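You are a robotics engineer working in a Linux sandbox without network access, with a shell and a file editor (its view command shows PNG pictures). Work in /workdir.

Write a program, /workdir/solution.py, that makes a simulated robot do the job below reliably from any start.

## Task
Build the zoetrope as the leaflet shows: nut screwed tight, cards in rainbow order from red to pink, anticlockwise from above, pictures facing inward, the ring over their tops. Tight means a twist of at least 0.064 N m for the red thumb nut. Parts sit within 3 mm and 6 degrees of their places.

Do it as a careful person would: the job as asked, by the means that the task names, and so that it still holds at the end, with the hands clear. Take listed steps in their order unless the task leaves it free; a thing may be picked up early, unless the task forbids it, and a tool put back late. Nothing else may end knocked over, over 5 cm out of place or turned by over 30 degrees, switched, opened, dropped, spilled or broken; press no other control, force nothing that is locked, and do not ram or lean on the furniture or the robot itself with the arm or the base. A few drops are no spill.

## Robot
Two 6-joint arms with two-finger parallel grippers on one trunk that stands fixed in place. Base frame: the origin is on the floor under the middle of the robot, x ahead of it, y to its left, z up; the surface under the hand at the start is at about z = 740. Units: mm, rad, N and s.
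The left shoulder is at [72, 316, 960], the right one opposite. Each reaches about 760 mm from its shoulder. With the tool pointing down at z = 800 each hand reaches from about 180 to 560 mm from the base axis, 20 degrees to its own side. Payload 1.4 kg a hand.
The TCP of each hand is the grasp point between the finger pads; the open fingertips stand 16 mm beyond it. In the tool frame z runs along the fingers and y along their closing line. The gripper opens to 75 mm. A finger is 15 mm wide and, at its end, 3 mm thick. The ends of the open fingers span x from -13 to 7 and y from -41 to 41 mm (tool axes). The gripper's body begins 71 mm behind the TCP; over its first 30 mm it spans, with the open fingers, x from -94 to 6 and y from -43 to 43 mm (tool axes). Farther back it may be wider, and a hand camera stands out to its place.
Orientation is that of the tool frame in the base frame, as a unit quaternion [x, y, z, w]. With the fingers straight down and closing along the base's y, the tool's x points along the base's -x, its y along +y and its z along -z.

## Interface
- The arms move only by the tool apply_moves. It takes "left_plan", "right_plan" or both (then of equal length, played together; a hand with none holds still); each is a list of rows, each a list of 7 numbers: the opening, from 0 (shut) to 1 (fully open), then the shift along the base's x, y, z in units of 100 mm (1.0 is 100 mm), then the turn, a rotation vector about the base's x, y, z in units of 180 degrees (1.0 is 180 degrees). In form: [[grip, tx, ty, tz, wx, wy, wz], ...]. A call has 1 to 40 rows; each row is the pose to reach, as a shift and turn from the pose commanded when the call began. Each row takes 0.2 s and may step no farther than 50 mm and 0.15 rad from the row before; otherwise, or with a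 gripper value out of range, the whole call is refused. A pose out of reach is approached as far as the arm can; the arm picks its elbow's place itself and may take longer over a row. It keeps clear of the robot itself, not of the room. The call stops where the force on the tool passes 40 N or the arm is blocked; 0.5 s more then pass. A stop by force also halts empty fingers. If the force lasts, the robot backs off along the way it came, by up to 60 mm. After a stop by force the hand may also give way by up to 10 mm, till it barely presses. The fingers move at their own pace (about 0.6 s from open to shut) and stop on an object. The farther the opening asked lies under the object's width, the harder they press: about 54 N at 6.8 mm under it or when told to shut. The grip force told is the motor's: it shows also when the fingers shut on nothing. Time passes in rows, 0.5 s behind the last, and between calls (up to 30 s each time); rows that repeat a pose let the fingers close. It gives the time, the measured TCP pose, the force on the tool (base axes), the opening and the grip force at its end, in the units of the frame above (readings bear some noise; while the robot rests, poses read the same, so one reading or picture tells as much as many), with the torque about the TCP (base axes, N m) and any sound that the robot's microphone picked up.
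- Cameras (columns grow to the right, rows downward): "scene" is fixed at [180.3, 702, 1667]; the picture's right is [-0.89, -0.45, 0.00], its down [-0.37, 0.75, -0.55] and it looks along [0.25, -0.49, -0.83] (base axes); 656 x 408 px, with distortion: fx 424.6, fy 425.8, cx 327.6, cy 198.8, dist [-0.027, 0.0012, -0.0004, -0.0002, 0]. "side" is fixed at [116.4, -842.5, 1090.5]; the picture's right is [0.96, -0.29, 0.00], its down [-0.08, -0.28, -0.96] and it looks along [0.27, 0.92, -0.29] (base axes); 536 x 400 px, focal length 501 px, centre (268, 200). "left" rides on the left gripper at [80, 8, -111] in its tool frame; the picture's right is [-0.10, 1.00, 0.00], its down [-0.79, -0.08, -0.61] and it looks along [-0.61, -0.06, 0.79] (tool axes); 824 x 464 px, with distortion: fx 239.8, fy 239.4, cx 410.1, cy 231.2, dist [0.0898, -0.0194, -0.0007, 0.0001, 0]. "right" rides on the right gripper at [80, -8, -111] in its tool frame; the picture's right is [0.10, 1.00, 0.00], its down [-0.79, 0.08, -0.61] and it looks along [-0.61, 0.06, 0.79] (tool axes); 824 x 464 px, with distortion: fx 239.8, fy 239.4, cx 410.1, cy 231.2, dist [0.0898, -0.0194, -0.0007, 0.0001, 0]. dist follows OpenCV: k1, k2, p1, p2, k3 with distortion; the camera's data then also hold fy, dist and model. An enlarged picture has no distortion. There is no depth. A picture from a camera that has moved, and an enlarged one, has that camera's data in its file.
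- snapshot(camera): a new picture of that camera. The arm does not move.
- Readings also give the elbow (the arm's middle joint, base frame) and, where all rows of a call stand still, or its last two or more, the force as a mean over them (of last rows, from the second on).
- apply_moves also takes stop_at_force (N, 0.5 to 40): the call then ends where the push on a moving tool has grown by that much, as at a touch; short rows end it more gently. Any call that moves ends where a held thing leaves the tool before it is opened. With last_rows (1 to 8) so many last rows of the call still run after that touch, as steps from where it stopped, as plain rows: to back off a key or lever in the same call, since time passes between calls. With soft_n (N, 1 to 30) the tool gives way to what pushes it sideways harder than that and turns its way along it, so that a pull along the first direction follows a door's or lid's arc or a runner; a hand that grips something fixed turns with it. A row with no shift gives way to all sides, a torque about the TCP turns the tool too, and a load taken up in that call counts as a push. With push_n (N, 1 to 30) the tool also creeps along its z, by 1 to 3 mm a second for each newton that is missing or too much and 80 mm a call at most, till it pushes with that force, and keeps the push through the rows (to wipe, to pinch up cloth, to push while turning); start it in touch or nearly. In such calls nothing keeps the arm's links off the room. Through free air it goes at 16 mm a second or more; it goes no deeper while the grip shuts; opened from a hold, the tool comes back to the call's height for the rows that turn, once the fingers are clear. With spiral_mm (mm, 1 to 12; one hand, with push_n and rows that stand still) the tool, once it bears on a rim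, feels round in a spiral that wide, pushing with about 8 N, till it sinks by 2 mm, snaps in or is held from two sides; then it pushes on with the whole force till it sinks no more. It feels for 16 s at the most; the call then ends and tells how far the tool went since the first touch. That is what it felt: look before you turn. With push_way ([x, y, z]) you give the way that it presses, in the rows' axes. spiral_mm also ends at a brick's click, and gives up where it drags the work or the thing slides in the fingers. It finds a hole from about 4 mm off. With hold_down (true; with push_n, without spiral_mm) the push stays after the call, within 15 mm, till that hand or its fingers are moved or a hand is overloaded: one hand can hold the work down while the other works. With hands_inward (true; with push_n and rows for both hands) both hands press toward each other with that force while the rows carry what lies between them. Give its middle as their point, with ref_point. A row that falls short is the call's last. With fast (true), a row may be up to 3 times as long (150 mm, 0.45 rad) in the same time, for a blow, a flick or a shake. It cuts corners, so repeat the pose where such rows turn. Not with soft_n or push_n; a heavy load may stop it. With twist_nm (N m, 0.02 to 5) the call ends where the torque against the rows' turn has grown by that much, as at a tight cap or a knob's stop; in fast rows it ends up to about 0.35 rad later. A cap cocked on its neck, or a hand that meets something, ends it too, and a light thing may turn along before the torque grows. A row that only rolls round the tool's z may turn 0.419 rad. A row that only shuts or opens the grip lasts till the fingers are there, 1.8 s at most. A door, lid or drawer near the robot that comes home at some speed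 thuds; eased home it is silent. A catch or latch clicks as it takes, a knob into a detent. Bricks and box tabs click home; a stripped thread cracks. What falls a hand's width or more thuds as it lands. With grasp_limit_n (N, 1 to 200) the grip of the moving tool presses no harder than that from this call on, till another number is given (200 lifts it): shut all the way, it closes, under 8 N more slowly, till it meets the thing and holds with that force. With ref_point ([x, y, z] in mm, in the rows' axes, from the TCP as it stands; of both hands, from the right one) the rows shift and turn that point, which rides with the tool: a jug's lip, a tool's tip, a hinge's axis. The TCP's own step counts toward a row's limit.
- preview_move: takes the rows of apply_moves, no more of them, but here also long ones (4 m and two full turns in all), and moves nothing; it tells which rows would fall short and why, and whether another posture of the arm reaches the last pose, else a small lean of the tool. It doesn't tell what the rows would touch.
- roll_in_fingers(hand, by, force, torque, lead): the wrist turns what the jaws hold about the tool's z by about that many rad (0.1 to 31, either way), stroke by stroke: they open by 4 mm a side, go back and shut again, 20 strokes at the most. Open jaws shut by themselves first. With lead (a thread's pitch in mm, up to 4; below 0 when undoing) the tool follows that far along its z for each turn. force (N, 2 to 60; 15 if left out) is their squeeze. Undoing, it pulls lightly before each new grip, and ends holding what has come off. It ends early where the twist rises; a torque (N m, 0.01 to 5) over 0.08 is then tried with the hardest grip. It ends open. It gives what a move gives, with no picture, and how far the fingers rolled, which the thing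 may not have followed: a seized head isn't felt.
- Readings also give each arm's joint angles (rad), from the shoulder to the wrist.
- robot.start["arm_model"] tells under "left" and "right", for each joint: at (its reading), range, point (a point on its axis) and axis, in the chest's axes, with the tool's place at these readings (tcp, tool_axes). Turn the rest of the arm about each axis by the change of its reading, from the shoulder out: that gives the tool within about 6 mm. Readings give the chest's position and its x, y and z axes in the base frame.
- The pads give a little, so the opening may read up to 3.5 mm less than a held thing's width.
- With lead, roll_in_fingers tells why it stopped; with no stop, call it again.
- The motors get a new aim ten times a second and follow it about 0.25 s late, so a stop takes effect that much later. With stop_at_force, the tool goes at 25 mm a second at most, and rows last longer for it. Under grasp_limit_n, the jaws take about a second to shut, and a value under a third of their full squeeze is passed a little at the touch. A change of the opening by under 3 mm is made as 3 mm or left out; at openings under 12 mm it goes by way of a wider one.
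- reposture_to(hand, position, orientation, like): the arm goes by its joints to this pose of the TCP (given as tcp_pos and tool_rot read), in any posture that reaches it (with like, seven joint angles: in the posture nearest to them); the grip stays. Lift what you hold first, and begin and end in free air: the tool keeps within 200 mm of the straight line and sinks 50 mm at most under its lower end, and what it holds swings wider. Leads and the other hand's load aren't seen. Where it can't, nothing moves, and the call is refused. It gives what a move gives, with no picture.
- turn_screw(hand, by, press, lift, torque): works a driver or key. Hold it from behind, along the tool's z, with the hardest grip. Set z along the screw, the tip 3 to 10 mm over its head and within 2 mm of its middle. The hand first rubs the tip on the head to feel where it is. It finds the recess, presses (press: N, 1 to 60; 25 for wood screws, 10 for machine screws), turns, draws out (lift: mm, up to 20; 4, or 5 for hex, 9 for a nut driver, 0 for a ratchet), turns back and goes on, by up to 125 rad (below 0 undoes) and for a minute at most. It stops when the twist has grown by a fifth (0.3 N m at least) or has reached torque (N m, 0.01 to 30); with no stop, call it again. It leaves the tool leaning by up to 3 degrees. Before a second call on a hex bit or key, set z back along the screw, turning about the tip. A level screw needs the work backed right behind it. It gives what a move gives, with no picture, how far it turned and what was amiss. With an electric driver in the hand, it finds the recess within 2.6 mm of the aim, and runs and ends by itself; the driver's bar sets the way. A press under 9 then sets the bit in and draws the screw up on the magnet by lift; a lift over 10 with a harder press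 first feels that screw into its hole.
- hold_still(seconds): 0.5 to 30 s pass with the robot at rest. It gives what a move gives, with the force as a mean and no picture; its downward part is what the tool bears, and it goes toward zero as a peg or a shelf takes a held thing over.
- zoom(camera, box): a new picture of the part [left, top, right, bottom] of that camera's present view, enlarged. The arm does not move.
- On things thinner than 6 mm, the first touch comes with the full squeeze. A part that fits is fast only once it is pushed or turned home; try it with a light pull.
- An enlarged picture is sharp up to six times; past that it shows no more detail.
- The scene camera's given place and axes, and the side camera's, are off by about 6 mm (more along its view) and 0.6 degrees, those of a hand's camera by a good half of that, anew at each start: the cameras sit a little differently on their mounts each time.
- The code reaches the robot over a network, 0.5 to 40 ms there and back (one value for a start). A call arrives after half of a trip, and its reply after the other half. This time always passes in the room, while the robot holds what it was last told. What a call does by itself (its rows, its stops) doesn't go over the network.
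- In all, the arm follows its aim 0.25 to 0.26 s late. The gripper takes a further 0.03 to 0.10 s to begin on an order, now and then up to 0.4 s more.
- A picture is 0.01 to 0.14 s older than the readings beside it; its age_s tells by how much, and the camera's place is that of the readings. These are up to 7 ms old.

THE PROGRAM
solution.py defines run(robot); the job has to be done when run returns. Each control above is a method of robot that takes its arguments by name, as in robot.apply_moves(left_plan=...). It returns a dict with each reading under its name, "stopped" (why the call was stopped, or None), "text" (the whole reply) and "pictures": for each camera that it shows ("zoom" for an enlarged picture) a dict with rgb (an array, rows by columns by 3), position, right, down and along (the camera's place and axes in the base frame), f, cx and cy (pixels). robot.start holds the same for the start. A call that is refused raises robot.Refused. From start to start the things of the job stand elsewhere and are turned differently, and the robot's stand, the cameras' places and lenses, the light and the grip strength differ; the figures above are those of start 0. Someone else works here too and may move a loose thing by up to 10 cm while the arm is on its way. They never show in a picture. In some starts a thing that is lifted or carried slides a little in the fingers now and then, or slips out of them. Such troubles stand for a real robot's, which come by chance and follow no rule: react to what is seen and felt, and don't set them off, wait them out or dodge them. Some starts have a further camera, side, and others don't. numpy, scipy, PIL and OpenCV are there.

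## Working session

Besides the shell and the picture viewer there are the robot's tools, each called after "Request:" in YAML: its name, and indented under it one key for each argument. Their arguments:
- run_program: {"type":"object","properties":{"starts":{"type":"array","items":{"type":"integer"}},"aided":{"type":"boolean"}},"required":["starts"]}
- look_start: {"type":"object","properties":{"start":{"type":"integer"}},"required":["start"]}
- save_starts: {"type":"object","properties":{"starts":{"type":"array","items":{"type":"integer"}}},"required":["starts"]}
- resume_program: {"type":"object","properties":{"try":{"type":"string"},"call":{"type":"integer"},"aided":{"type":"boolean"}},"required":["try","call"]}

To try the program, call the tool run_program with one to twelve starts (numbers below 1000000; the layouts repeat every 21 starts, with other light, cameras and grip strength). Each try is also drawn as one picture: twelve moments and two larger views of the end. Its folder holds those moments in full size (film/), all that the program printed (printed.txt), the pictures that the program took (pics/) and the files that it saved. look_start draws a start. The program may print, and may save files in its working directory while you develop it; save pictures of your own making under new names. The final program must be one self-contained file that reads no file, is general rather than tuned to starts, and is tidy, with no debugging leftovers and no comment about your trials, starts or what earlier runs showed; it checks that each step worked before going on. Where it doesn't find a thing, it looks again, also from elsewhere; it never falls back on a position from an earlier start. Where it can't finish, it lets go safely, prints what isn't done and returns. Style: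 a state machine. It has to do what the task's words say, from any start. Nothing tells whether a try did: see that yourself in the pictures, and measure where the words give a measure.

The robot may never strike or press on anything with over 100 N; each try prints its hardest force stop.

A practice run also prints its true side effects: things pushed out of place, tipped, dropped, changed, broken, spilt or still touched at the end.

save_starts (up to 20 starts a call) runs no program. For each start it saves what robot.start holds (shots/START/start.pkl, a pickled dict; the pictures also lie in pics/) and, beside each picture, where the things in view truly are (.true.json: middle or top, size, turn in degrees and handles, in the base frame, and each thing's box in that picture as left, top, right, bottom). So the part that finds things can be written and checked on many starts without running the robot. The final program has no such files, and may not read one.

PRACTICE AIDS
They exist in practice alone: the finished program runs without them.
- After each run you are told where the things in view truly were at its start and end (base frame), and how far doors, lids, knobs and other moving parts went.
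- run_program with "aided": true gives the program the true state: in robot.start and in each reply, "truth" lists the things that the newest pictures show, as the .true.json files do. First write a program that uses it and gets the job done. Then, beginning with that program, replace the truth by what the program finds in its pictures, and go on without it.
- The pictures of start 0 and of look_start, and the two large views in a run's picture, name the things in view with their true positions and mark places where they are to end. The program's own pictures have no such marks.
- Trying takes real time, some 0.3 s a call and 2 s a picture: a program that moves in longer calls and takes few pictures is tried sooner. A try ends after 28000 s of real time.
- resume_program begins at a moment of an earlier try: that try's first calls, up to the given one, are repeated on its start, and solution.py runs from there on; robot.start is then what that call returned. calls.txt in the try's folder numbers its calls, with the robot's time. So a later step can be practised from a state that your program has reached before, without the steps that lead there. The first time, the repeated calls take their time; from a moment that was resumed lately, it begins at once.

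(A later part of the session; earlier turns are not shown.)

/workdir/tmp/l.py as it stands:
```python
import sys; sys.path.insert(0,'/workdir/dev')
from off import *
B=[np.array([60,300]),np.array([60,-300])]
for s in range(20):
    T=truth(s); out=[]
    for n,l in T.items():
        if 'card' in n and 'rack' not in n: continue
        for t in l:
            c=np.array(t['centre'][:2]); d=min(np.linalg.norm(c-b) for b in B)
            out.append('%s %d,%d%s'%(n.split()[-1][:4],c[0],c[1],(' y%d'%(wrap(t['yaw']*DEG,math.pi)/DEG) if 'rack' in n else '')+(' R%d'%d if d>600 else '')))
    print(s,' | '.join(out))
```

```bash
cd /workdir && cat src/60_job.py
```

```text
# ---------------------------------------------------------------- the job

# Heights over the table at which the parts come to rest on the spindle, and tilts of the tool for mounting them.
LOWER_COLLAR_SEAT, TURNTABLE_SEAT, UPPER_COLLAR_SEAT, NUT_SEAT, RING_SEAT = 40.0, 52.0, 92.0, 104.5, 128.7
MOUNTING_TILTS = {"collar": (0, 10, 20, 30), "turntable": (20,), "nut": (0,), "ring": (0, 10, 20, 30)}
CARD_TILTS = (0, 12, 24)
CARD_TOP = TURNTABLE_SEAT + DISC_TOP - SLOT_DEPTH + CARD_SIZE[2]
CARD_ORDER = ("blue", "teal", "green", "yellow", "purple", "pink", "red", "orange")
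STROKE = 104 * DEG
# Level offsets of further tries at a fit.
SEARCH = [(0, 0), (0, 0), (1.2, 0), (-1.2, 0), (0, 1.2), (0, -1.2), (2.2, 0), (-2.2, 0)]
TRIES_PER_STATE = 6


class Job:
    """The state machine. Each state does one step, checks it and names the next state."""

    def __init__(self, robot):
        self.hands = Hands([Arm(robot, "left"), Arm(robot, "right")])
        self.state, self.troubles = "survey", 0
        self.site, self.first_slot, self.screwing_arm, self.homes = None, None, None, []

    def run(self):
        while self.state != "done":
            try:
                self.step()
            except Trouble as trouble:
                print(f"{self.state}: {trouble}")
                self.troubles += 1
                if self.troubles >= TRIES_PER_STATE:
                    return self.give_up()
        print("The zoetrope is built.")

    def step(self):
        if self.troubles:
            self.recover()
        self.state, self.troubles = getattr(self, self.state)(), 0

    def recover(self):
        """Brings the hands out of touch, and looks for what they have lost."""
        lost = []
        for arm in self.hands.arms:
            if arm.load and arm.opening < max(1.2, arm.load.kind.width - 5):
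                arm.load.pose = level(arm.pose @ arm.hold, TABLE)
                lost, arm.load = lost + [arm.load], None
            if arm.way_out is not None:
                if not arm.load:
                    arm.set_grip(max(arm.grip, arm.opening + 12))
                way_out, arm.way_out = arm.way_out, None
                arm.move(way_out, 8.0)
        for thing in lost:
            self.hands.find_again(thing)

    def give_up(self):
        print(f"Not done: the step '{self.state}' and those after it.")
        for arm in self.hands.arms:
            try:
                self.recover()
                self.hands.park(arm)
            except Trouble as trouble:
                print(f"The {arm.name} hand is not clear: {trouble}")

    # -- the things

    def part(self, name):
        return self.hands.named(name)[0]

    @property
    def stack(self):
        return self.part("stand").group

    @property
    def anchor(self):
        """The part of the stack that is best seen."""
        if not self.waiting_cards():
            return self.part("nut")
        return self.part("turntable" if self.part("turntable") in self.stack else "stand")

    def axis(self, height):
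        """The point of the spindle at a height over the table."""
        return carry(self.part("stand").pose, height * UP)

    def loose(self, name):
        """The parts of a kind that are still to be mounted: one in hand first, then the nearest."""
        held = [arm.load for arm in self.hands.arms]
        return sorted((thing for thing in self.hands.named(name) if thing not in self.stack),
                      key=lambda thing: (thing not in held, apart(thing.place, self.axis(0))))

    def holder(self, thing):
        return next((arm for arm in self.hands.arms if arm.load is thing), None)

    def look_at_stack(self, arm):
        if not self.hands.look(arm, self.anchor):
            if not self.hands.find_in(arm.snapshot(), self.anchor):
                self.hands.find_again(self.anchor)
            raise Trouble("the stand was not where it had been")

    # -- making room and bringing things within reach

    def choose_site(self):
        """A place for the stand that both arms reach and that few things are near."""
        left, right = self.hands.arms
        racks = np.vstack([rack.surface for rack in self.hands.named("rack")])
        parts = [thing for thing in self.hands.things if thing.name in MOUNTING_TILTS]

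        def cost(place):
            room = np.linalg.norm(racks[:, :2] - place[:2], axis=1).min()
            gaps = [apart(place, thing.place) - thing.kind.outer for thing in parts]
            return (10 * max(0, left.distance(place) - 425) + 10 * max(0, right.distance(place) - 500)
                    + 10 * max(0, 105 - room) + max(0, 150 - room) + sum(60 * (gap < 80) + 25 * (gap < 120) for gap in gaps)
                    + 0.2 * left.distance(place))

        return min(box_corners(range(375, 460, 5), range(-20, 160, 5), (TABLE,)), key=cost)

    def outlook(self, thing):
        """Obstacles round a part at the time when it is mounted, and those apart from the stack."""
        stand, beside = self.part("stand"), self.hands.obstacles([thing, *self.stack])
        middle = self.site if apart(stand.place, self.site) > 40 and len(self.stack) == 1 else stand.place
        shapes = [stand.kind.surface]
        if thing.name != "turntable" and not (len(self.stack) == 1 and thing is self.loose("collar")[0]):
            shapes.append(KINDS["turntable"].surface + TURNTABLE_SEAT * UP)
        if thing.name == "ring":
            shapes.append(lathe((72, 70), (72, CARD_TOP)))
        return np.vstack([beside, np.vstack(shapes) + middle]), beside, middle

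    def mounting(self, thing, pose):
        """An arm and a hold that mount a part which lies at a pose, or None."""
        around, beside, middle = self.outlook(thing)
        if not self.hands.free(thing, pose, around, 10):
            return None
        seat, lift = (RING_SEAT, 29) if thing.name == "ring" else (UPPER_COLLAR_SEAT, 36)
        arms = self.hands.nearest_arms(pose[:3, 3])
        if thing.name == "nut":
            arms = [arm for arm in arms if arm.distance(middle) < 440]
        return arms and self.hands.transfer(thing, pose, middle + seat * UP, lift, MOUNTING_TILTS[thing.name], around,
                                            beside, arms) or None

    def prepare(self, thing):
        """Brings a part to where it can be taken for mounting. Returns the arm and the hold for that."""
        for _ in range(4):
            way = self.mounting(thing, thing.resting)
            if way:
                return way
            self.bring(thing)
        raise Trouble(f"the {thing.label} cannot be made ready")

    def bring(self, thing):
        """Carries a part to a better place, or drags it nearer if no hand can take it."""
        hands, around = self.hands, self.hands.obstacles([thing])
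        if not self.within_grasp(thing, thing.resting, around):
            return self.draw_near(thing, around)
        outlook = self.outlook(thing)[0]
        spots = [place for place in box_corners(range(280, 600, 15), range(-420, 320, 15), (TABLE,))
                 if place[0] - thing.kind.outer > 315 and hands.free(thing, frame(place), outlook, 30)
                 and hands.free(thing, frame(place), around, 25) and apart(place, thing.place) > 15]
        for place in sorted(spots, key=lambda place: apart(place, thing.place)):
            outward = (place - hands.nearest_arms(place)[0].base) * (0.04, 0.04, 0)
            if self.mounting(thing, frame(place + outward)) and self.mounting(thing, frame(place)):
                way = hands.transfer(thing, thing.resting, place, 20, ALL_TILTS, around, around)
                if way:
                    hands.pick(way[0], thing, way[1])
                    return hands.put(way[0], place)
        raise Trouble(f"there is no better place for the {thing.label}")

    def within_grasp(self, thing, pose, around):
        return any(any(True for _ in self.hands.holds(arm, thing, pose, ALL_TILTS, around)) for arm in self.hands.arms)

    def draw_near(self, thing, around):
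        """Drags a part by the shortest way to where a hand can take it."""
        pose = thing.resting
        homeward = self.hands.nearest_arms(thing.place)[0].bearing(thing.place) + math.pi
        for length, aside in itertools.product(range(30, 150, 20), (0, 30, -30, 60, -60, 100, -100, 140, -140, 180)):
            shift = turn((0, 0, homeward + aside * DEG)) @ (length, 0, 0)
            if self.within_grasp(thing, shifted(pose, 0.6 * shift), around) and self.hands.drag_way(thing, pose, shift, around):
                return self.hands.drag(thing, shift)
        raise Trouble(f"the {thing.label} is out of reach")

    def fetch(self, thing):
        """Gets a part into a hand for mounting, and returns that arm."""
        if not self.holder(thing):
            arm, hold = self.prepare(thing)
            self.hands.pick(arm, thing, hold)
        return self.holder(thing)

    def set_aside(self, keep=None):
        """Sets down whatever a hand holds but `keep`, at the nearest free place."""
        for arm in self.hands.arms:
            if arm.load and arm.load is not keep:
                thing, around = arm.load, self.hands.obstacles()
                spots = box_corners(range(280, 600, 15), range(-420, 320, 15), (TABLE,))
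                for place in sorted(spots, key=lambda place: apart(place, arm.pose[:3, 3])):
                    if (place[0] - thing.kind.outer > 315 and self.hands.free(thing, frame(place), around, 25)
                            and self.hands.setting(arm, thing, arm.hold, place, 20, around) is not None):
                        self.hands.put(arm, place)
                        break
                else:
                    raise Trouble(f"there is no room to set the {thing.label} down")

    # -- states up to the nut

    def survey(self):
        self.hands.survey((0, 7, -7, 4, -4, 10)[self.troubles] * DEG)
        self.homes = [(rack, rack.place.copy()) for rack in self.hands.named("rack")]
        return "place_stand"

    def place_stand(self):
        hands, stand = self.hands, self.part("stand")
        self.set_aside(stand)
        if not self.holder(stand):
            self.site = self.choose_site()
            for thing in [thing for thing in hands.things if thing.name in MOUNTING_TILTS]:
                if apart(thing.place, self.site) < thing.kind.outer + stand.kind.outer + 16:
                    self.bring(thing)
            around = hands.obstacles([stand])
            if not self.within_grasp(stand, stand.resting, around):
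                self.draw_near(stand, around)
            way = hands.transfer(stand, stand.resting, self.site, 20, ALL_TILTS, around, around)
            if not way:
                raise Trouble("no hand can carry the stand")
            hands.pick(way[0], stand, way[1])
        hands.put(self.holder(stand), self.site)
        if apart(stand.place, self.site) > 15:
            raise Trouble("the stand is not at its site")
        return "mount_lower_collar"

    def mount_lower_collar(self):
        self.slide_on(self.loose("collar")[0], LOWER_COLLAR_SEAT)
        return "make_room"

    def make_room(self):
        """Parts that the turntable would overhang are moved before it goes on."""
        self.set_aside()
        for name in ("collar", "nut", "ring"):
            self.prepare(self.loose(name)[0])
        return "mount_turntable"

    def mount_turntable(self):
        self.slide_on(self.part("turntable"), TURNTABLE_SEAT)
        return "mount_upper_collar"

    def mount_upper_collar(self):
        self.slide_on(self.loose("collar")[0], UPPER_COLLAR_SEAT)
        return "start_nut"

    def hover(self, arm, yaw, height, offset=(0, 0)):
        """Centres the load over the spindle at a height, by looks at both."""
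        for _ in range(4):
            self.hands.look_at_load(arm)
            self.look_at_stack(arm)
            pose = upright(*(self.axis(height) + (*offset, 0)), yaw)
            miss = difference(arm.pose @ arm.hold, pose)
            if math.hypot(*miss[:2]) < 0.5 and abs(miss[2]) < 2:
                break
            arm.settle(pose @ inverse(arm.hold), 0.5)

    def slide_on(self, thing, seat):
        """Puts a collar or the turntable on the spindle and lets it down to its seat."""
        hands = self.hands
        self.set_aside(thing)
        arm = self.fetch(thing)
        pose = hands.setting(arm, thing, arm.hold, self.axis(seat), SPINDLE_TIP + 13 - seat, hands.obstacles(self.stack))
        if pose is None:
            self.set_aside()
            raise Trouble(f"the {thing.label} does not reach the spindle as it is held")
        hands.travel(arm, raised(pose, SPINDLE_TIP + 13 - seat) @ inverse(arm.hold))
        for offset in SEARCH:
            self.hover(arm, heading(pose[:3, 0]), SPINDLE_TIP + 5, offset)
            arm.way_out = raised(arm.aimed, 5)
            if self.let_down(arm, seat + 3):
                break
            arm.move(arm.way_out, 6.0)
        else:
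            raise Trouble(f"the {thing.label} does not go onto the spindle")
        hands.release(arm)
        thing.join(self.part("stand"), frame(seat * UP))
        if not self.is_seated(arm, thing):
            raise Trouble(f"the {thing.label} is not on its seat")

    def let_down(self, arm, height):
        """Lowers the load along the spindle in growing steps. Tells whether nothing held it up."""
        free = arm.held_up
        for step in (12, 6, 12, 25, 25, 25):
            rest = (arm.pose @ arm.hold)[2, 3] - self.axis(height)[2]
            if rest > 1.5:
                arm.move_by(-min(step, rest) * UP, 4.0 if step < 20 else 8.0)
            if arm.held_up - free > 4.5:
                return rest - min(step, rest) + arm.held_up - free < 5
        return True

    def is_seated(self, arm, thing):
        """Whether a part on the spindle is seen at the height where it belongs."""
        self.look_at_stack(arm)
        if thing is self.anchor:
            return abs(self.axis(0)[2] - TABLE) < 5
        fit = Fit(self.hands.close_up(arm, thing), thing.pose, thing.kind.outlines, (0.5, 0.5, 5, 0.002, 0.002, 1e-4), 4)
        return fit.share > 0.35 and abs(fit.step[2]) < 4

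    # -- the nut

    def nut_height(self, arm):
        """Height of the nut on the spindle over the table."""
        nut, stand = self.part("nut"), self.part("stand")
        self.look_at_stack(arm)
        fit = Fit(self.hands.close_up(arm, nut), nut.pose, nut_outlines, (0.3, 0.3, 6, 0.002, 0.002, 1e-4), 5, 0.006)
        if fit.share < 0.35:
            raise Trouble("the nut is not seen on the spindle")
        height = carry(inverse(stand.pose), fit.pose[:3, 3])[2]
        nut.join(stand, frame(height * UP))
        return height

    def start_nut(self):
        """Presses the nut on the spindle's tip and turns it until the thread takes."""
        hands, nut = self.hands, self.part("nut")
        self.set_aside(nut)
        arm = self.fetch(nut)
        yaw = arm.bearing(self.axis(0)) - heading(-inverse(arm.hold)[:3, 0])
< truncated 95 characters >old))
        for offset in SEARCH:
            self.hover(arm, yaw + 60 * DEG, SPINDLE_TIP + 3, offset)
            arm.way_out = raised(arm.aimed, 6)
            arm.move_by((self.axis(SPINDLE_TIP - 7) - (arm.pose @ arm.hold)[:3, 3])[2] * UP, 2.5)
            lead = (arm.aimed @ arm.hold)[:3, 3]
            arm.swivel(upright(*lead, yaw), arm.hold, 60 * DEG, -STROKE, 0.11)
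            hands.look_at_load(arm)
            self.look_at_stack(arm)
            seen = carry(inverse(self.part("stand").pose), (arm.pose @ arm.hold)[:3, 3])
            if seen[2] < SPINDLE_TIP - 2.8 and math.hypot(*seen[:2]) < 2:
                arm.load, self.screwing_arm = None, arm
                nut.join(self.part("stand"), frame(seen[2] * UP))
                return "tighten_nut"
            arm.move_by(12 * UP, 4.0)
        raise Trouble("the nut does not take the thread")

    def stroke(self, arm, angle):
        """Takes a new grip on the nut and turns it clockwise. Tells how much of the angle the twist cut off."""
        nut = self.part("nut")
        axis = upright(*nut.place, arm.bearing(nut.place))
        hold = inverse(pinch(nut.kind.floor * UP, 0, 0))
        arm.way_out = backed(arm.pose, nut)
        arm.set_grip(nut.kind.width + 10)
        now = wrap(heading(-arm.aimed[:3, 0]) - arm.bearing(nut.place))
        arm.swivel(axis, hold, now, STROKE, 0.4, fast=True)
        arm.set_grip(0, grasp_limit_n=15)
        self.hands.check_width(arm, nut)
        twist = {"twist_nm": 0.15} if angle > STROKE else {}
        stopped = arm.swivel(raised(axis, -3.5), hold, STROKE, STROKE - angle, 0.12, **twist)
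        rest = wrap(heading(-arm.pose[:3, 0]) - arm.bearing(nut.place)) - (STROKE - angle)
        arm.way_out = backed(arm.pose, nut)
        arm.set_grip(nut.kind.width + 10)
        return rest if stopped else 0.0

    def tighten_nut(self):
        """Screws the nut down until, twice running, it resists or turns the whole stand, and then a little farther.

        Either sign takes twice the twist that the task asks for.
        """
        arm, turntable, signs = self.screwing_arm, self.part("turntable"), 0
        if self.troubles:
            nut = self.part("nut")
            grasp = pinch(nut.place + nut.kind.floor * UP, arm.bearing(nut.place), 0)
            self.hands.travel(arm, backed(grasp, nut), span(nut))
            self.nut_height(arm)
            arm.move(pinch(nut.place + nut.kind.floor * UP, arm.bearing(nut.place), 0))
        for _ in range(24):
            yaw = heading(turntable.pose[:3, 0])
            rest = self.stroke(arm, 2 * STROKE)
            seated = self.nut_height(arm) < NUT_SEAT + 1.5
            followed = abs(wrap(yaw - heading(turntable.pose[:3, 0]), 45 * DEG)) > 4 * DEG
            signs = signs + 1 if seated and (followed or rest > (STROKE if signs else 0)) else 0
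            if signs == 2:
                self.stroke(arm, 30 * DEG)
                arm.move(arm.way_out)
                self.look_at_stack(arm)
                return "insert_card"
        raise Trouble("the nut does not come tight")

    # -- the cards

    def waiting_cards(self):
        cards = {card.colour: card for card in self.hands.named("card")}
        return [cards[colour] for colour in CARD_ORDER if cards[colour] not in self.stack]

    def mouth(self, card, spin=0.0):
        """The pose of the slot that a card belongs in, with the turntable turned on by an angle."""
        index = self.first_slot + list(RAINBOW).index(card.colour)
        return self.part("turntable").pose @ upright(0, 0, 0, spin) @ slot_pose(index)

    @staticmethod
    def card_tool(mouth, hold, along, across, height, dip):
        """The tool pose that has the card's corner on the camera's side at a place in a slot, and lowest by `dip`."""
        corner = math.copysign(CARD_SIZE[0] / 2, hold[0, 0])
        place = (corner - math.copysign(along, corner), across, height)
        return mouth @ frame(place, turn((0, math.copysign(dip, corner), 0))) @ frame((-corner, 0, 0)) @ inverse(hold)

    def serves(self, arm, hold, mouth):
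        """Whether the arm can bring a card, held in this way, into a slot."""
        poses = [self.card_tool(mouth, hold, 2.5, across, 16, 6 * DEG) for across in (-35, 0)]
        return self.hands.workable(arm, poses + [self.card_tool(mouth, hold, 0, 0, -SLOT_DEPTH, 0)], 14,
                                   self.hands.obstacles(self.stack))

    def card_holds(self, card, shift=(0, 0, 0), skip=()):
        """The ways in which a card can be held, with its rack shifted."""
        arm = self.holder(card)
        if arm:
            return [(arm, arm.hold)]
        arm, mates = self.hands.nearest_arms(card.place)[0], [t for t in card.group if t is not card]
        around = np.vstack([self.hands.obstacles([*card.group, *skip])] + [t.surface + shift for t in mates])
        return [(arm, hold) for hold in self.hands.holds(arm, card, shifted(level(card.pose), shift), CARD_TILTS, around)]

    def served_in_a_row(self, holds, spin):
        """How many of the waiting cards can go in one after the other with the turntable turned by an angle."""
        count = 0
        for card, ways in zip(self.waiting_cards(), holds):
            if not any(self.serves(arm, hold, self.mouth(card, spin)) for arm, hold in ways):
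                break
            count += 1
        return count

    def insert_card(self):
        hands, card = self.hands, self.waiting_cards()[0]
        holds = [self.card_holds(waiting) for waiting in self.waiting_cards()[:4]]
        if not holds[0]:
            return "draw_rack"
        if len(self.waiting_cards()) == len(RAINBOW):
            self.first_slot = 0
            self.first_slot = max(range(8), key=lambda index: self.served_in_a_row(holds, index * math.pi / 4))
        way = next((way for way in holds[0] if self.serves(*way, self.mouth(card))), None)
        if way is None and not self.holder(card):
            return "spin_turntable"
        arm, hold = way or holds[0][0]
        if not arm.load:
            hands.pick(arm, card, hold)
        hands.travel(arm, self.card_tool(self.mouth(card), arm.hold, 2.5, -35, 16, 6 * DEG))
        self.look_at_stack(arm)
        hands.look_at_load(arm)
        arm.way_out = self.card_tool(self.mouth(card), arm.hold, 2.5, 0, 14, 6 * DEG)
        arm.steer(arm.way_out)
        for offset in (0, 0, 0.7, -0.7, 1.4, -1.4):
            if self.enter_slot(arm, card, offset):
                break
            arm.move(arm.way_out, 5.0)
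        else:
            raise Trouble(f"the {card.label} does not go into its slot")
        arm.move(self.card_tool(self.mouth(card), arm.hold, 0, 0, -SLOT_DEPTH - 5, 0), 3.0)
        if arm.held_up > 9:
            raise Trouble(f"the {card.label} does not go down in its slot")
        arm.move_by(4 * UP)
        hands.release(arm)
        turntable = self.part("turntable")
        card.join(turntable, inverse(turntable.pose) @ self.mouth(card) @ frame(-SLOT_DEPTH * UP))
        self.check_card(arm, card)
        return "insert_card" if self.waiting_cards() else "return_racks"

    def enter_slot(self, arm, card, offset):
        """Dips a corner of the held card into its slot, then stands the card up. Tells whether it is in."""
        def corner():
            near = math.copysign(CARD_SIZE[0] / 2, arm.hold[0, 0])
            return carry(inverse(self.mouth(card)) @ arm.pose @ arm.hold, (near, 0, 0))

        for _ in range(4):
            arm.steer(self.card_tool(self.mouth(card), arm.hold, 2.5, offset, 3.5, 6 * DEG))
            self.hands.look_at_load(arm)
            self.look_at_stack(arm)
            if abs(corner()[1] - offset) < 0.4 and abs(CARD_SIZE[0] / 2 - abs(corner()[0]) - 2.5) < 1.5:
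                break
        arm.move_by(-(corner()[2] + 5.5) * UP, 2.0)
        arm.move(self.card_tool(self.mouth(card), arm.hold, -1.5, 0, -5.5, 6 * DEG), 1.5)
        arm.move(self.card_tool(self.mouth(card), arm.hold, -1, 0, -9, 0), 2.0)
        self.look_at_stack(arm)
        return corner()[2] < -4.5 and abs(corner()[1]) < 2

    def check_card(self, arm, card):
        """Sees that a card stands at the bottom of its slot."""
        self.look_at_stack(arm)
        place = card.pose
        there = self.hands.look_at_card(arm, card, (0.5, 0.5, 4, 0.03, 0.005, 0.01))
        height, card.pose = card.place[2] - place[2, 3], place
        if not there or height > 3:
            raise Trouble(f"the {card.label} does not stand in its slot")

    def spin_turntable(self):
        """Turns the turntable by a standing card so that the next slots come within reach."""
        hands, turntable = self.hands, self.part("turntable")
        holds = [self.card_holds(card) for card in self.waiting_cards()[:4]]
        spins = [(self.served_in_a_row(holds, spin), spin) for spin in np.arange(-180, 181, 15) * DEG]
        counts = [count for count, _ in spins]
        ranks = [(min(counts[max(0, i - 1):i + 2]) + count, -abs(spin), spin) for i, (count, spin) in enumerate(spins) if count]
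        beside = hands.obstacles(self.stack)
        for share, (_, _, spin) in itertools.product((1, 0.5), sorted(ranks, reverse=True)):
            for card in [thing for thing in self.stack if thing.colour]:
                for arm, hold in self.card_holds(card):
                    axis_hold = hold @ inverse(card.pose) @ turntable.pose
                    arc = [turntable.pose @ upright(0, 0, 0, angle) @ inverse(axis_hold)
                           for angle in np.linspace(0, share * spin, 8)]
                    if hands.workable(arm, arc + [backed(arc[-1], card)], 14, beside):
                        return self.spin_by(arm, card, hold, share * spin)
        raise Trouble("no card can turn the turntable")

    def spin_by(self, arm, card, hold, spin):
        turntable, seat = self.part("turntable"), inverse(self.part("turntable").pose) @ card.pose
        self.hands.travel(arm, backed(card.pose @ inverse(hold), card), span(card))
        self.look_at_stack(arm)
        self.hands.close_on(arm, card, hold, 20)
        card.pose = turntable.pose @ seat
        axis = level(turntable.pose)
        arm.way_out = None
        arm.swivel(axis, inverse(arm.aimed) @ axis, 0, spin, 0.07)
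        turntable.move_to(turntable.pose @ upright(0, 0, 0, spin))
        arm.way_out = backed(arm.pose, card)
        arm.set_grip(span(card) - 4)
        arm.move(arm.way_out)
        self.check_card(arm, card)
        return "insert_card"

    def draw_rack(self):
        """Drags the next card's rack nearer until all its cards can be taken, after the other rack if that is in the way."""
        hands, card = self.hands, self.waiting_cards()[0]
        rack = next(thing for thing in card.group if thing.name == "rack")
        other = next(thing for thing in hands.named("rack") if thing is not rack)
        homeward = hands.nearest_arms(rack.place)[0].bearing(rack.place) + math.pi
        shifts = [turn((0, 0, homeward + aside * DEG)) @ (length, 0, 0)
                  for length, aside in itertools.product(range(20, 240, 15), (0, 25, -25, 60, -60))]
        for shift in shifts:
            spare = shift * (1 - 12 / np.linalg.norm(shift))
            if not all(self.card_holds(mate, spare, other.group) for mate in rack.group if mate.colour):
                continue
            if hands.drag_way(rack, rack.resting, shift, hands.obstacles(rack.group)):
                hands.drag(rack, shift)
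                return "insert_card"
            for length in range(25, 130, 20):
                aside = shift * length / np.linalg.norm(shift)
                around = np.vstack([hands.obstacles(rack.group + other.group)]
                                   + [thing.surface + aside * (1 - 12 / length) for thing in other.group])
                if (other.place[0] + aside[0] > 340 and hands.drag_way(rack, rack.resting, shift, around)
                        and hands.drag_way(other, other.resting, aside, hands.obstacles(other.group))):
                    hands.drag(other, aside)
                    return "insert_card"
        raise Trouble(f"the {card.label} is out of reach")

    def return_racks(self):
        for rack, home in sorted(self.homes, key=lambda pair: -pair[1][0]):
            for _ in range(3):
                if apart(rack.place, home) > 25:
                    self.hands.drag(rack, (home - rack.place) * (1, 1, 0) * (1 - 8 / apart(rack.place, home)))
            if apart(rack.place, home) > 40:
                raise Trouble("a rack is not back in its place")
        return "fit_ring"

    # -- the ring

    def fit_ring(self):
        """Lowers the ring until the cards' tops are in its groove, centres it there and lets go."""
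        hands, ring = self.hands, self.part("ring")
        arm = self.fetch(ring)
        pose = hands.setting(arm, ring, arm.hold, self.axis(RING_SEAT), 29, hands.obstacles(self.stack))
        if pose is None:
            self.set_aside()
            raise Trouble("the ring does not reach the cards as it is held")
        hands.travel(arm, raised(pose, 29) @ inverse(arm.hold))
        for offset in SEARCH:
            self.hover(arm, heading(pose[:3, 0]), CARD_TOP + 5, offset)
            arm.way_out, free = raised(arm.aimed, 5), arm.held_up
            arm.move_by((RING_SEAT - CARD_TOP - 3) * UP, 3.0)
            if arm.held_up - free < 4:
                break
            arm.move(arm.way_out, 6.0)
        else:
            raise Trouble("the ring does not go over the cards")
        self.hover(arm, heading(pose[:3, 0]), RING_SEAT + 1.5)
        self.ring_miss(arm)
        arm.move_by(-2 * UP)
        self.ring_miss(arm)
        hands.release(arm)
        miss = self.ring_miss(arm)
        if math.hypot(*miss[:2]) > 1.8 or abs(miss[2]) > 4 or lean(ring.pose) > 2 * DEG:
            hands.pick(arm, ring, arm.hold)
            raise Trouble("the ring does not lie evenly on the cards")
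        ring.join(self.part("stand"), frame(RING_SEAT * UP))
        return "clear_hands"

    def ring_miss(self, arm):
        """How far the ring lies from its seat. The nut's height is taken from the ring's, which is better seen."""
        ring, nut = self.part("ring"), self.part("nut")
        self.look_at_stack(arm)
        picture = self.hands.close_up(arm, ring)
        fit = Fit(picture, ring.pose, ring_outlines, (4, 4, 4, 0.03, 0.03, 1e-4), 4)
        if fit.share < WELL_SEEN:
            raise Trouble("the ring is not seen on the cards")
        ring.pose, height = fit.pose, fit.pose[2, 3] - self.axis(RING_SEAT)[2]
        middle = Fit(picture.screened_by(self.hands.things, nut), raised(nut.pose, np.clip(height, -4, 4)), nut_outlines,
                     (4, 4, 1e-3, 1e-3, 1e-3, 1e-4), 4)
        return np.r_[ring.place[:2] - middle.pose[:2, 3], height]

    def clear_hands(self):
        for arm in self.hands.arms:
            self.hands.park(arm)
        return "done"


def run(robot):
    Job(robot).run()
```

```bash
cd /workdir; ls dev tmp | head -120; cat dev/main.py dev/rec.py dev/build.py dev/off.py
```

```text
dev:
base.py
build.py
calls.py
common.py
e1.py
e10.py
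e11.py
e12.py
e13.py
e14.py
e15.py
e16.py
e17.py
e18.py
e19.py
e2.py
e20.py
e21.py
e3.py
e4.py
e5.py
e6.py
e7.py
e8.py
e9.py
ed.py
kin.py
kin_core.py
main.py
models.py
off.py
plot.py
ps.py
rec.py
sheet.py
tr.sh
vis.py
x1.py
x2.py
x3.py

tmp:
a.py
c0.txt
c1.py
c2.py
c3.py
c4.py
c5.txt
cal.py
cal2.py
cal_006_start0.pkl
cal_006_start5.pkl
edge.py
f1.py
f2.py
g1.py
g2.py
g3.py
h1.py
h2.py
h3.py
h4.py
held.pkl
k1.py
kp.py
l.py
leaf.png
m.png
m1.png
n1.py
n2.py
n3.py
n4.py
n5.py
o1.py
o2.py
o3.py
o4.py
o5.py
o6.py
o7.py
o8.py
o9.py
prof.out
prof.py
r1.py
rect.py
rooms.pkl
rows.py
s1.py
s2.py
s3.py
s4.py
sv0.pkl
sv11.pkl
sv13.pkl
sv17.pkl
sv18.pkl
sv3.pkl
t1.py
v.py
v2.py
v3.py
v4.py

# ---- development driver
import time as _time, sys as _sys
STOP_AT=None
def _instrument(robot):
    fi=Fit.__init__
    def fit(s,picture,guess,outlines,spread,reach,*a,**k):
        fi(s,picture,guess,outlines,spread,reach,*a,**k)
        who=_sys._getframe(1).f_code.co_name
        if who=='fit': who=_sys._getframe(2).f_code.co_name
        if who in('fit_slots',): return print('   [%d] fit slots share %.2f at'%(robot.n,s.share),s.pose[:3,3],'yaw %.1f'%(heading(s.pose[:3,0])/DEG))
        print('   [%d] fit %s %s step'%(robot.n,who,getattr(outlines,'__qualname__','').split('_')[0]),s.step[:3],s.step[3:]/DEG,'share %.2f'%s.share,'at',s.pose[:3,3])
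    Fit.__init__=fit
    def trace(cls,name):
        f=getattr(cls,name); n_=name
        def g(s,*a,**k):
            d=lambda x: x.label if isinstance(x,Thing) else x.name if isinstance(x,Arm) else ('tilt%.0f'%(math.acos(min(1,-x[2,2]))/DEG) if x[2,2]<0 else 'pose') if isinstance(x,np.ndarray) and x.shape==(4,4) else str(np.round(x,2)) if not isinstance(x,np.ndarray) or x.size<4 else ''
            print(' [%d t=%.0f] %s('%(robot.n,robot.t,name)+', '.join(d(x) for x in a)+')')
            r=f(s,*a,**k)
            if n_ == 'ring_miss': print('  [%d] ring_miss ->'%robot.n,r,'lag',difference(a[0].aimed,a[0].pose)[:3])
            if isinstance(r,(bool,np.bool_,float)):
                arm=[x for x in a if isinstance(x,Arm)]
                print('  [%d] %s ->'%(robot.n,name),round(float(r),2),'lag',difference(arm[0].aimed,arm[0].pose)[:3] if arm else '')
            return r
        setattr(cls,name,g)
    for n in('pick','put','drag','find_again'): trace(Hands,n)
    for n in('hover','let_down','is_seated','nut_height','stroke','enter_slot','spin_by','bring','ring_miss'): trace(Job,n)
def run(robot):
    robot=Recorder(robot,CHECKPOINT[0] if CHECKPOINT else 0)
    _instrument(robot)
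    job=thaw(CHECKPOINT[1],robot) if CHECKPOINT else Job(robot)
    step=Job.step
    def wrapped(s):
        t=_time.process_time()
        try: step(s)
        except Trouble:
            print('!! TROUBLE at call',robot.n); raise
        checkpoint(robot,s,'next: %s (cpu %.0f)'%(s.state,_time.process_time()-t))
        if s.state=='place_stand':
            for x in s.hands.things: print('   ',x.label,x.place)
        if s.state==STOP_AT: s.state='done'
    Job.step=wrapped
    try: job.run()
    except Exception:
        import traceback
        tb=traceback.format_exc(); print(' '+tb); _bi.print('CRASH', ' | '.join(l.strip() for l in tb.split('\n')[-5:] if l.strip(' ~^'))[:300])
    finally: robot.dump()


# ---- development recorder
import pickle as _pk, base64 as _b64, zlib as _zl, io as _io
np.set_printoptions(precision=2, suppress=True, linewidth=170)
import builtins as _bi
_TR=[]
def print(*a,loud=False,**k):
    line=' '.join(str(x) for x in a)
    if not _TR: _TR.append(open('trace.txt','w'))
    _TR[0].write(line+'\n'); _TR[0].flush()
    if loud or not line.startswith((' ','==','!!')): _bi.print(line[:170])
class Recorder:
    def __init__(s,robot,n=0):
        s._r=robot; s.start=robot.start; s.Refused=robot.Refused; s.log=[]; s.n=n; s.truth=[]; s.t=0; s.note(robot.start)
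    def note(s,r):
        if r.get('truth'): s.truth=r['truth']
    def __getattr__(s,name):
        if name.startswith('__'): raise AttributeError(name)
        f=getattr(s._r,name)
        def call(**kw):
            r=f(**kw); s.n+=1; s.note(r)
            if r.get('stopped'):
                print('   [call %d] STOPPED'%s.n,r['stopped'])
                pass
            extra=[l for l in r.get('text','').split('\n') if name not in('zoom','snapshot') and not l.startswith(('left_','right_','t:','chest','stopped in row','stops so far','left joints allow','right joints allow'))]
            if extra: print('   [call %d %s]'%(s.n,name),' / '.join(extra)[:400])
            s.log.append((name,kw,{k:(v if k!='pictures' else {c:{a:b for a,b in p.items() if a!='rgb'} for c,p in v.items()}) for k,v in r.items()}))
            if 't' in r: s.t=r['t']
            return r
        return call
    def dump(s):
        _pk.dump(({k:v for k,v in s.start.items()},s.log),open('calls.pkl','wb'))
def _classes():
    return {k:v for k,v in globals().items() if isinstance(v,type)}
def freeze(obj):
    """plain-data copy of the program's objects"""
    memo={}; C={v:k for k,v in _classes().items()}
    def go(o):
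        if isinstance(o,Recorder): return ('#robot',)
        if isinstance(o,Kind): return ('#kind',[k for k,v in KINDS.items() if v is o][0])
        if type(o) in C:
            if id(o) in memo: return ('#ref',id(o))
            memo[id(o)]=1
            return ('#obj',id(o),C[type(o)],{k:go(v) for k,v in o.__dict__.items() if k not in('image','reply','blind','screens') and not callable(v)})
        if isinstance(o,(list,tuple,set)): return ('#seq',type(o).__name__,[go(v) for v in o])
        if isinstance(o,dict): return ('#dict',[(go(k),go(v)) for k,v in o.items()])
        return ('#val',o)
    return _pk.dumps(go(obj))
def thaw(blob,robot):
    memo={}; C=_classes()
    def go(t):
        if t[0]=='#robot': return robot
        if t[0]=='#kind': return KINDS[t[1]]
        if t[0]=='#ref': return memo[t[1]]
        if t[0]=='#obj':
            o=memo[t[1]]=C[t[2]].__new__(C[t[2]])
            for k,v in t[3].items(): setattr(o,k,go(v))
            return o
        if t[0]=='#seq': return {'list':list,'tuple':tuple,'set':set}[t[1]](go(v) for v in t[2])
        if t[0]=='#dict': return {go(k):go(v) for k,v in t[1]}
        return t[1]
    return go(_pk.loads(blob))
def checkpoint(robot,obj,label):
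    open('ck_%04d.pkl'%robot.n,'wb').write(freeze(obj)); print('== checkpoint %d t=%.0f %s'%(robot.n,robot.t,label))
CHECKPOINT=None
STRICT=False
"""build.py script.py [checkpoint file] -> solution.py"""
import sys,glob,base64,zlib,os,re
os.chdir('/workdir')
s='\n\n'.join(open(f).read() for f in sorted(glob.glob('src/*.py')))+open('dev/rec.py').read()
if len(sys.argv)>2 and sys.argv[2]!='-':
    n=int(re.findall(r'ck_(\d+)',sys.argv[2])[0])
    s+='CHECKPOINT=(%d,_zl.decompress(_b64.b64decode(%r)))\n'%(n,base64.b64encode(zlib.compress(open(sys.argv[2],'rb').read())))
s+=(open('dev/common.py').read() if '/e' in sys.argv[1] else '')+open(sys.argv[1]).read()
if len(sys.argv)>3: s+='STOP_AT=%r\n'%sys.argv[3]
compile(s,'solution.py','exec'); open('solution.py','w').write(s); print(len(s.split('\n')),'lines')
"""offline harness: loads src and a recorded run"""
import sys,glob,pickle,os,json,time,numpy as np,cv2
sys.path.insert(0,'/workdir/dev')
from kin import layout
for _f in sorted(glob.glob('/workdir/src/*.py')):
    exec(compile(open(_f).read(),_f,'exec'),globals())
np.set_printoptions(precision=2,suppress=True,linewidth=170)
class Fake:
    def __init__(s,st): s.start=st
exec(open('/workdir/dev/rec.py').read()); del print
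def load(d,ck=None):
    st,log=pickle.load(open(d+'/calls.pkl','rb'))
    r=Fake(st)
    if ck:
        global STATE
        STATE=thaw(open(ck,'rb').read(),r); B=getattr(STATE,'hands',STATE); arms={a.name:a for a in B.arms}; n0=int(ck.split('_')[-1][:-4])
    else: arms={n:Arm(r,n) for n in('left','right')}; n0=0
    pics={}; files=[f for f in sorted(glob.glob(d+'/pics/*.png'),key=lambda f:int(os.path.basename(f).split('_')[0])) if not os.path.basename(f).startswith('000_')]
    files=files[len(files)-sum(l[0] in('zoom','snapshot') for l in log):]
    for i,(name,kw,rep) in enumerate(log):
        if 'left_tcp_pos' in rep:
            for a in arms.values():
                if name not in('zoom','snapshot') : a.read(rep)
        if name in('zoom','snapshot'): f=files.pop(0)
        if name in('zoom','snapshot') and kw['camera'] in arms:
            key='zoom' if name=='zoom' else kw['camera']
            data=dict(rep['pictures'][key]); data['rgb']=cv2.imread(f)[...,::-1]
            p=arms[kw['camera']].placed(data); p.n=i+1+n0; p.zoom=name=='zoom'; pics[p.n]=p
    return arms,pics,log
def truth(s):
    out={}
    for t in layout(s%21): out.setdefault(t['name'],[]).append(t)
    return out
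def overlay(p,items,scale=2,crop=None,gain=1.3,margin=0.015,reach=3,camera=None):
    """items: list of (pose, outlines)"""
    im=np.clip(p.image*gain,0,255).astype(np.uint8); im=cv2.resize(im,None,fx=scale,fy=scale,interpolation=cv2.INTER_CUBIC)
    allp=[]
    for pose,ol in items:
        ic=inverse(p.pose if camera is None else camera)@pose
        for o in ol(inverse(ic)[:3,3]):
            seen=carry(ic,o.points); px=p.pixels(seen)[p.shows(seen,margin)]; allp.append(px)
            for u in px: cv2.circle(im,tuple(((u+.5)*scale*16-8).round().astype(int)),20,(0,255,0),-1,cv2.LINE_AA,4)
        if reach:
            sg=Sighting.of_edges(p,ic,ol,reach,margin)
            for u in sg.targets: cv2.circle(im,tuple(((u+.5)*scale*16-8).round().astype(int)),14,(255,0,255),-1,cv2.LINE_AA,4)
    if crop:
        px=np.vstack(allp)
        if len(px):
            lo=np.maximum(0,(px.min(0)-crop)*scale).astype(int); hi=((px.max(0)+crop)*scale).astype(int); im=im[lo[1]:hi[1],lo[0]:hi[0]]
    return im
def tile(ims,cols,path='/workdir/tmp/m.png',size=None):
    if size: ims=[cv2.resize(i,None,fx=min(size[0]/i.shape[1],size[1]/i.shape[0]),fy=min(size[0]/i.shape[1],size[1]/i.shape[0]),interpolation=cv2.INTER_AREA) for i in ims]
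    h=max(i.shape[0] for i in ims); w=max(i.shape[1] for i in ims)
    ims=[np.pad(i,((0,h-i.shape[0]),(0,w-i.shape[1]),(0,0))) for i in ims]
    while len(ims)%cols: ims.append(ims[0]*0)
    cv2.imwrite(path,np.vstack([np.hstack(ims[i:i+cols]) for i in range(0,len(ims),cols)])[...,::-1])
def replay(d,ck):
    """job of a checkpoint, and the run's pictures located by its calibration"""
    d='/workdir/runs/'+d
    st,log=pickle.load(open(d+'/calls.pkl','rb'))
    job=thaw(open(d+'/ck_%04d.pkl'%ck,'rb').read(),Fake(st))
    arms,pics,log=load(d); A={a.name:a for a in job.hands.arms}
    for p in pics.values(): p.arm=A[p.arm.name]; p.locate()
    return job,pics,log
```

```bash
cd /workdir && python3 tmp/l.py; sed -n 275,285p src/60_job.py
```

```text
0 stan 438,203 | coll 349,91 | coll 573,270 | turn 531,-40 | ring 381,-277 | nut 542,161 | rack 355,446 y-74 | rack 530,450 y-82
1 stan 552,119 | coll 624,-33 R624 | coll 414,134 | turn 481,-64 | ring 420,-278 | nut 335,28 | rack 373,324 y74 | rack 552,339 y-60
2 stan 543,139 | coll 462,300 | coll 326,187 | turn 517,-122 | ring 397,-369 | nut 384,130 | rack 307,367 y-84
3 stan 525,26 | coll 683,13 R685 | coll 658,218 R603 | turn 470,-177 | ring 516,-404 | nut 560,218 | rack 338,330 y-90 | rack 460,305 y-90
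4 stan 499,79 | coll 412,-41 | coll 380,177 | turn 650,-125 R615 | ring 445,-344 | nut 515,-67 | rack 415,352 y85 | rack 597,332 y89
5 stan 450,196 | coll 350,-11 | coll 667,42 R659 | turn 565,-75 | ring 433,-308 | nut 366,-69 | rack 393,428 y-88 | rack 522,439 y85
6 stan 521,53 | coll 383,201 | coll 676,-275 R616 | turn 559,-115 | ring 475,-351 | nut 415,77 | rack 435,409 y-72 | rack 560,356 y-86
7 stan 496,147 | coll 460,301 | coll 632,-70 R616 | turn 673,116 R640 | ring 473,-270 | nut 520,38 | rack 416,483 y85 | rack 566,494 y-62
8 stan 489,120 | coll 656,23 R657 | coll 359,-103 | turn 477,-68 | ring 468,-329 | nut 452,236 | rack 380,346 y-85 | rack 574,355 y-66
9 stan 465,68 | coll 363,47 | coll 537,-49 | turn 546,-172 | ring 470,-358 | nut 363,-156 | rack 407,327 y89 | rack 567,334 y-66
10 stan 520,128 | coll 599,-22 R606 | coll 655,-5 R664 | turn 459,-118 | ring 481,-353 | nut 474,0 | rack 381,343 y85 | rack 570,372 y86
11 stan 472,174 | coll 530,41 | coll 585,222 | turn 709,27 R704 | ring 510,-320 | nut 743,-104 R710 | rack 457,394 y-88
12 stan 612,108 | coll 629,-25 R631 | coll 388,151 | turn 444,-164 | ring 389,-375 | nut 491,112 | rack 397,378 y-72
13 stan 593,76 | coll 366,165 | coll 466,46 | turn 544,-148 | ring 572,-348 | nut 395,284 | rack 460,317 y85 | rack 566,393 y77
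14 stan 530,170 | coll 592,48 | coll 639,63 R625 | turn 619,-161 | ring 405,-312 | nut 415,92 | rack 401,401 y-90 | rack 538,410 y-58
15 stan 507,196 | coll 640,282 | coll 418,60 | turn 631,-108 R602 | ring 402,-157 | nut 412,319 | rack 440,506 y88
16 stan 506,155 | coll 382,84 | coll 542,53 | turn 582,-124 | ring 400,-284 | nut 508,-6 | rack 378,300 y-89 | rack 537,408 y86
17 stan 518,119 | coll 447,-5 | coll 649,140 R610 | turn 614,-61 R603 | ring 536,-299 | nut 385,22 | rack 441,482 y-83
18 stan 677,281 R617 | coll 528,110 | coll 403,158 | turn 668,12 R672 | ring 548,-216 | nut 474,-38 | rack 448,422 y72 | rack 560,436 y88
19 stan 511,108 | coll 367,19 | coll 381,-100 | turn 540,-134 | ring 380,-342 | nut 389,-210 | rack 323,303 y83 | rack 478,339 y-66
        thing.join(self.part("stand"), frame(seat * UP))
        if not self.is_seated(arm, thing):
            raise Trouble(f"the {thing.label} is not on its seat")

    def let_down(self, arm, height):
        """Lowers the load along the spindle in growing steps. Tells whether nothing held it up."""
        free = arm.held_up
        for step in (12, 6, 12, 25, 25, 25):
            rest = (arm.pose @ arm.hold)[2, 3] - self.axis(height)[2]
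            if rest > 1.5:
                arm.move_by(-min(step, rest) * UP, 4.0 if step < 20 else 8.0)
```

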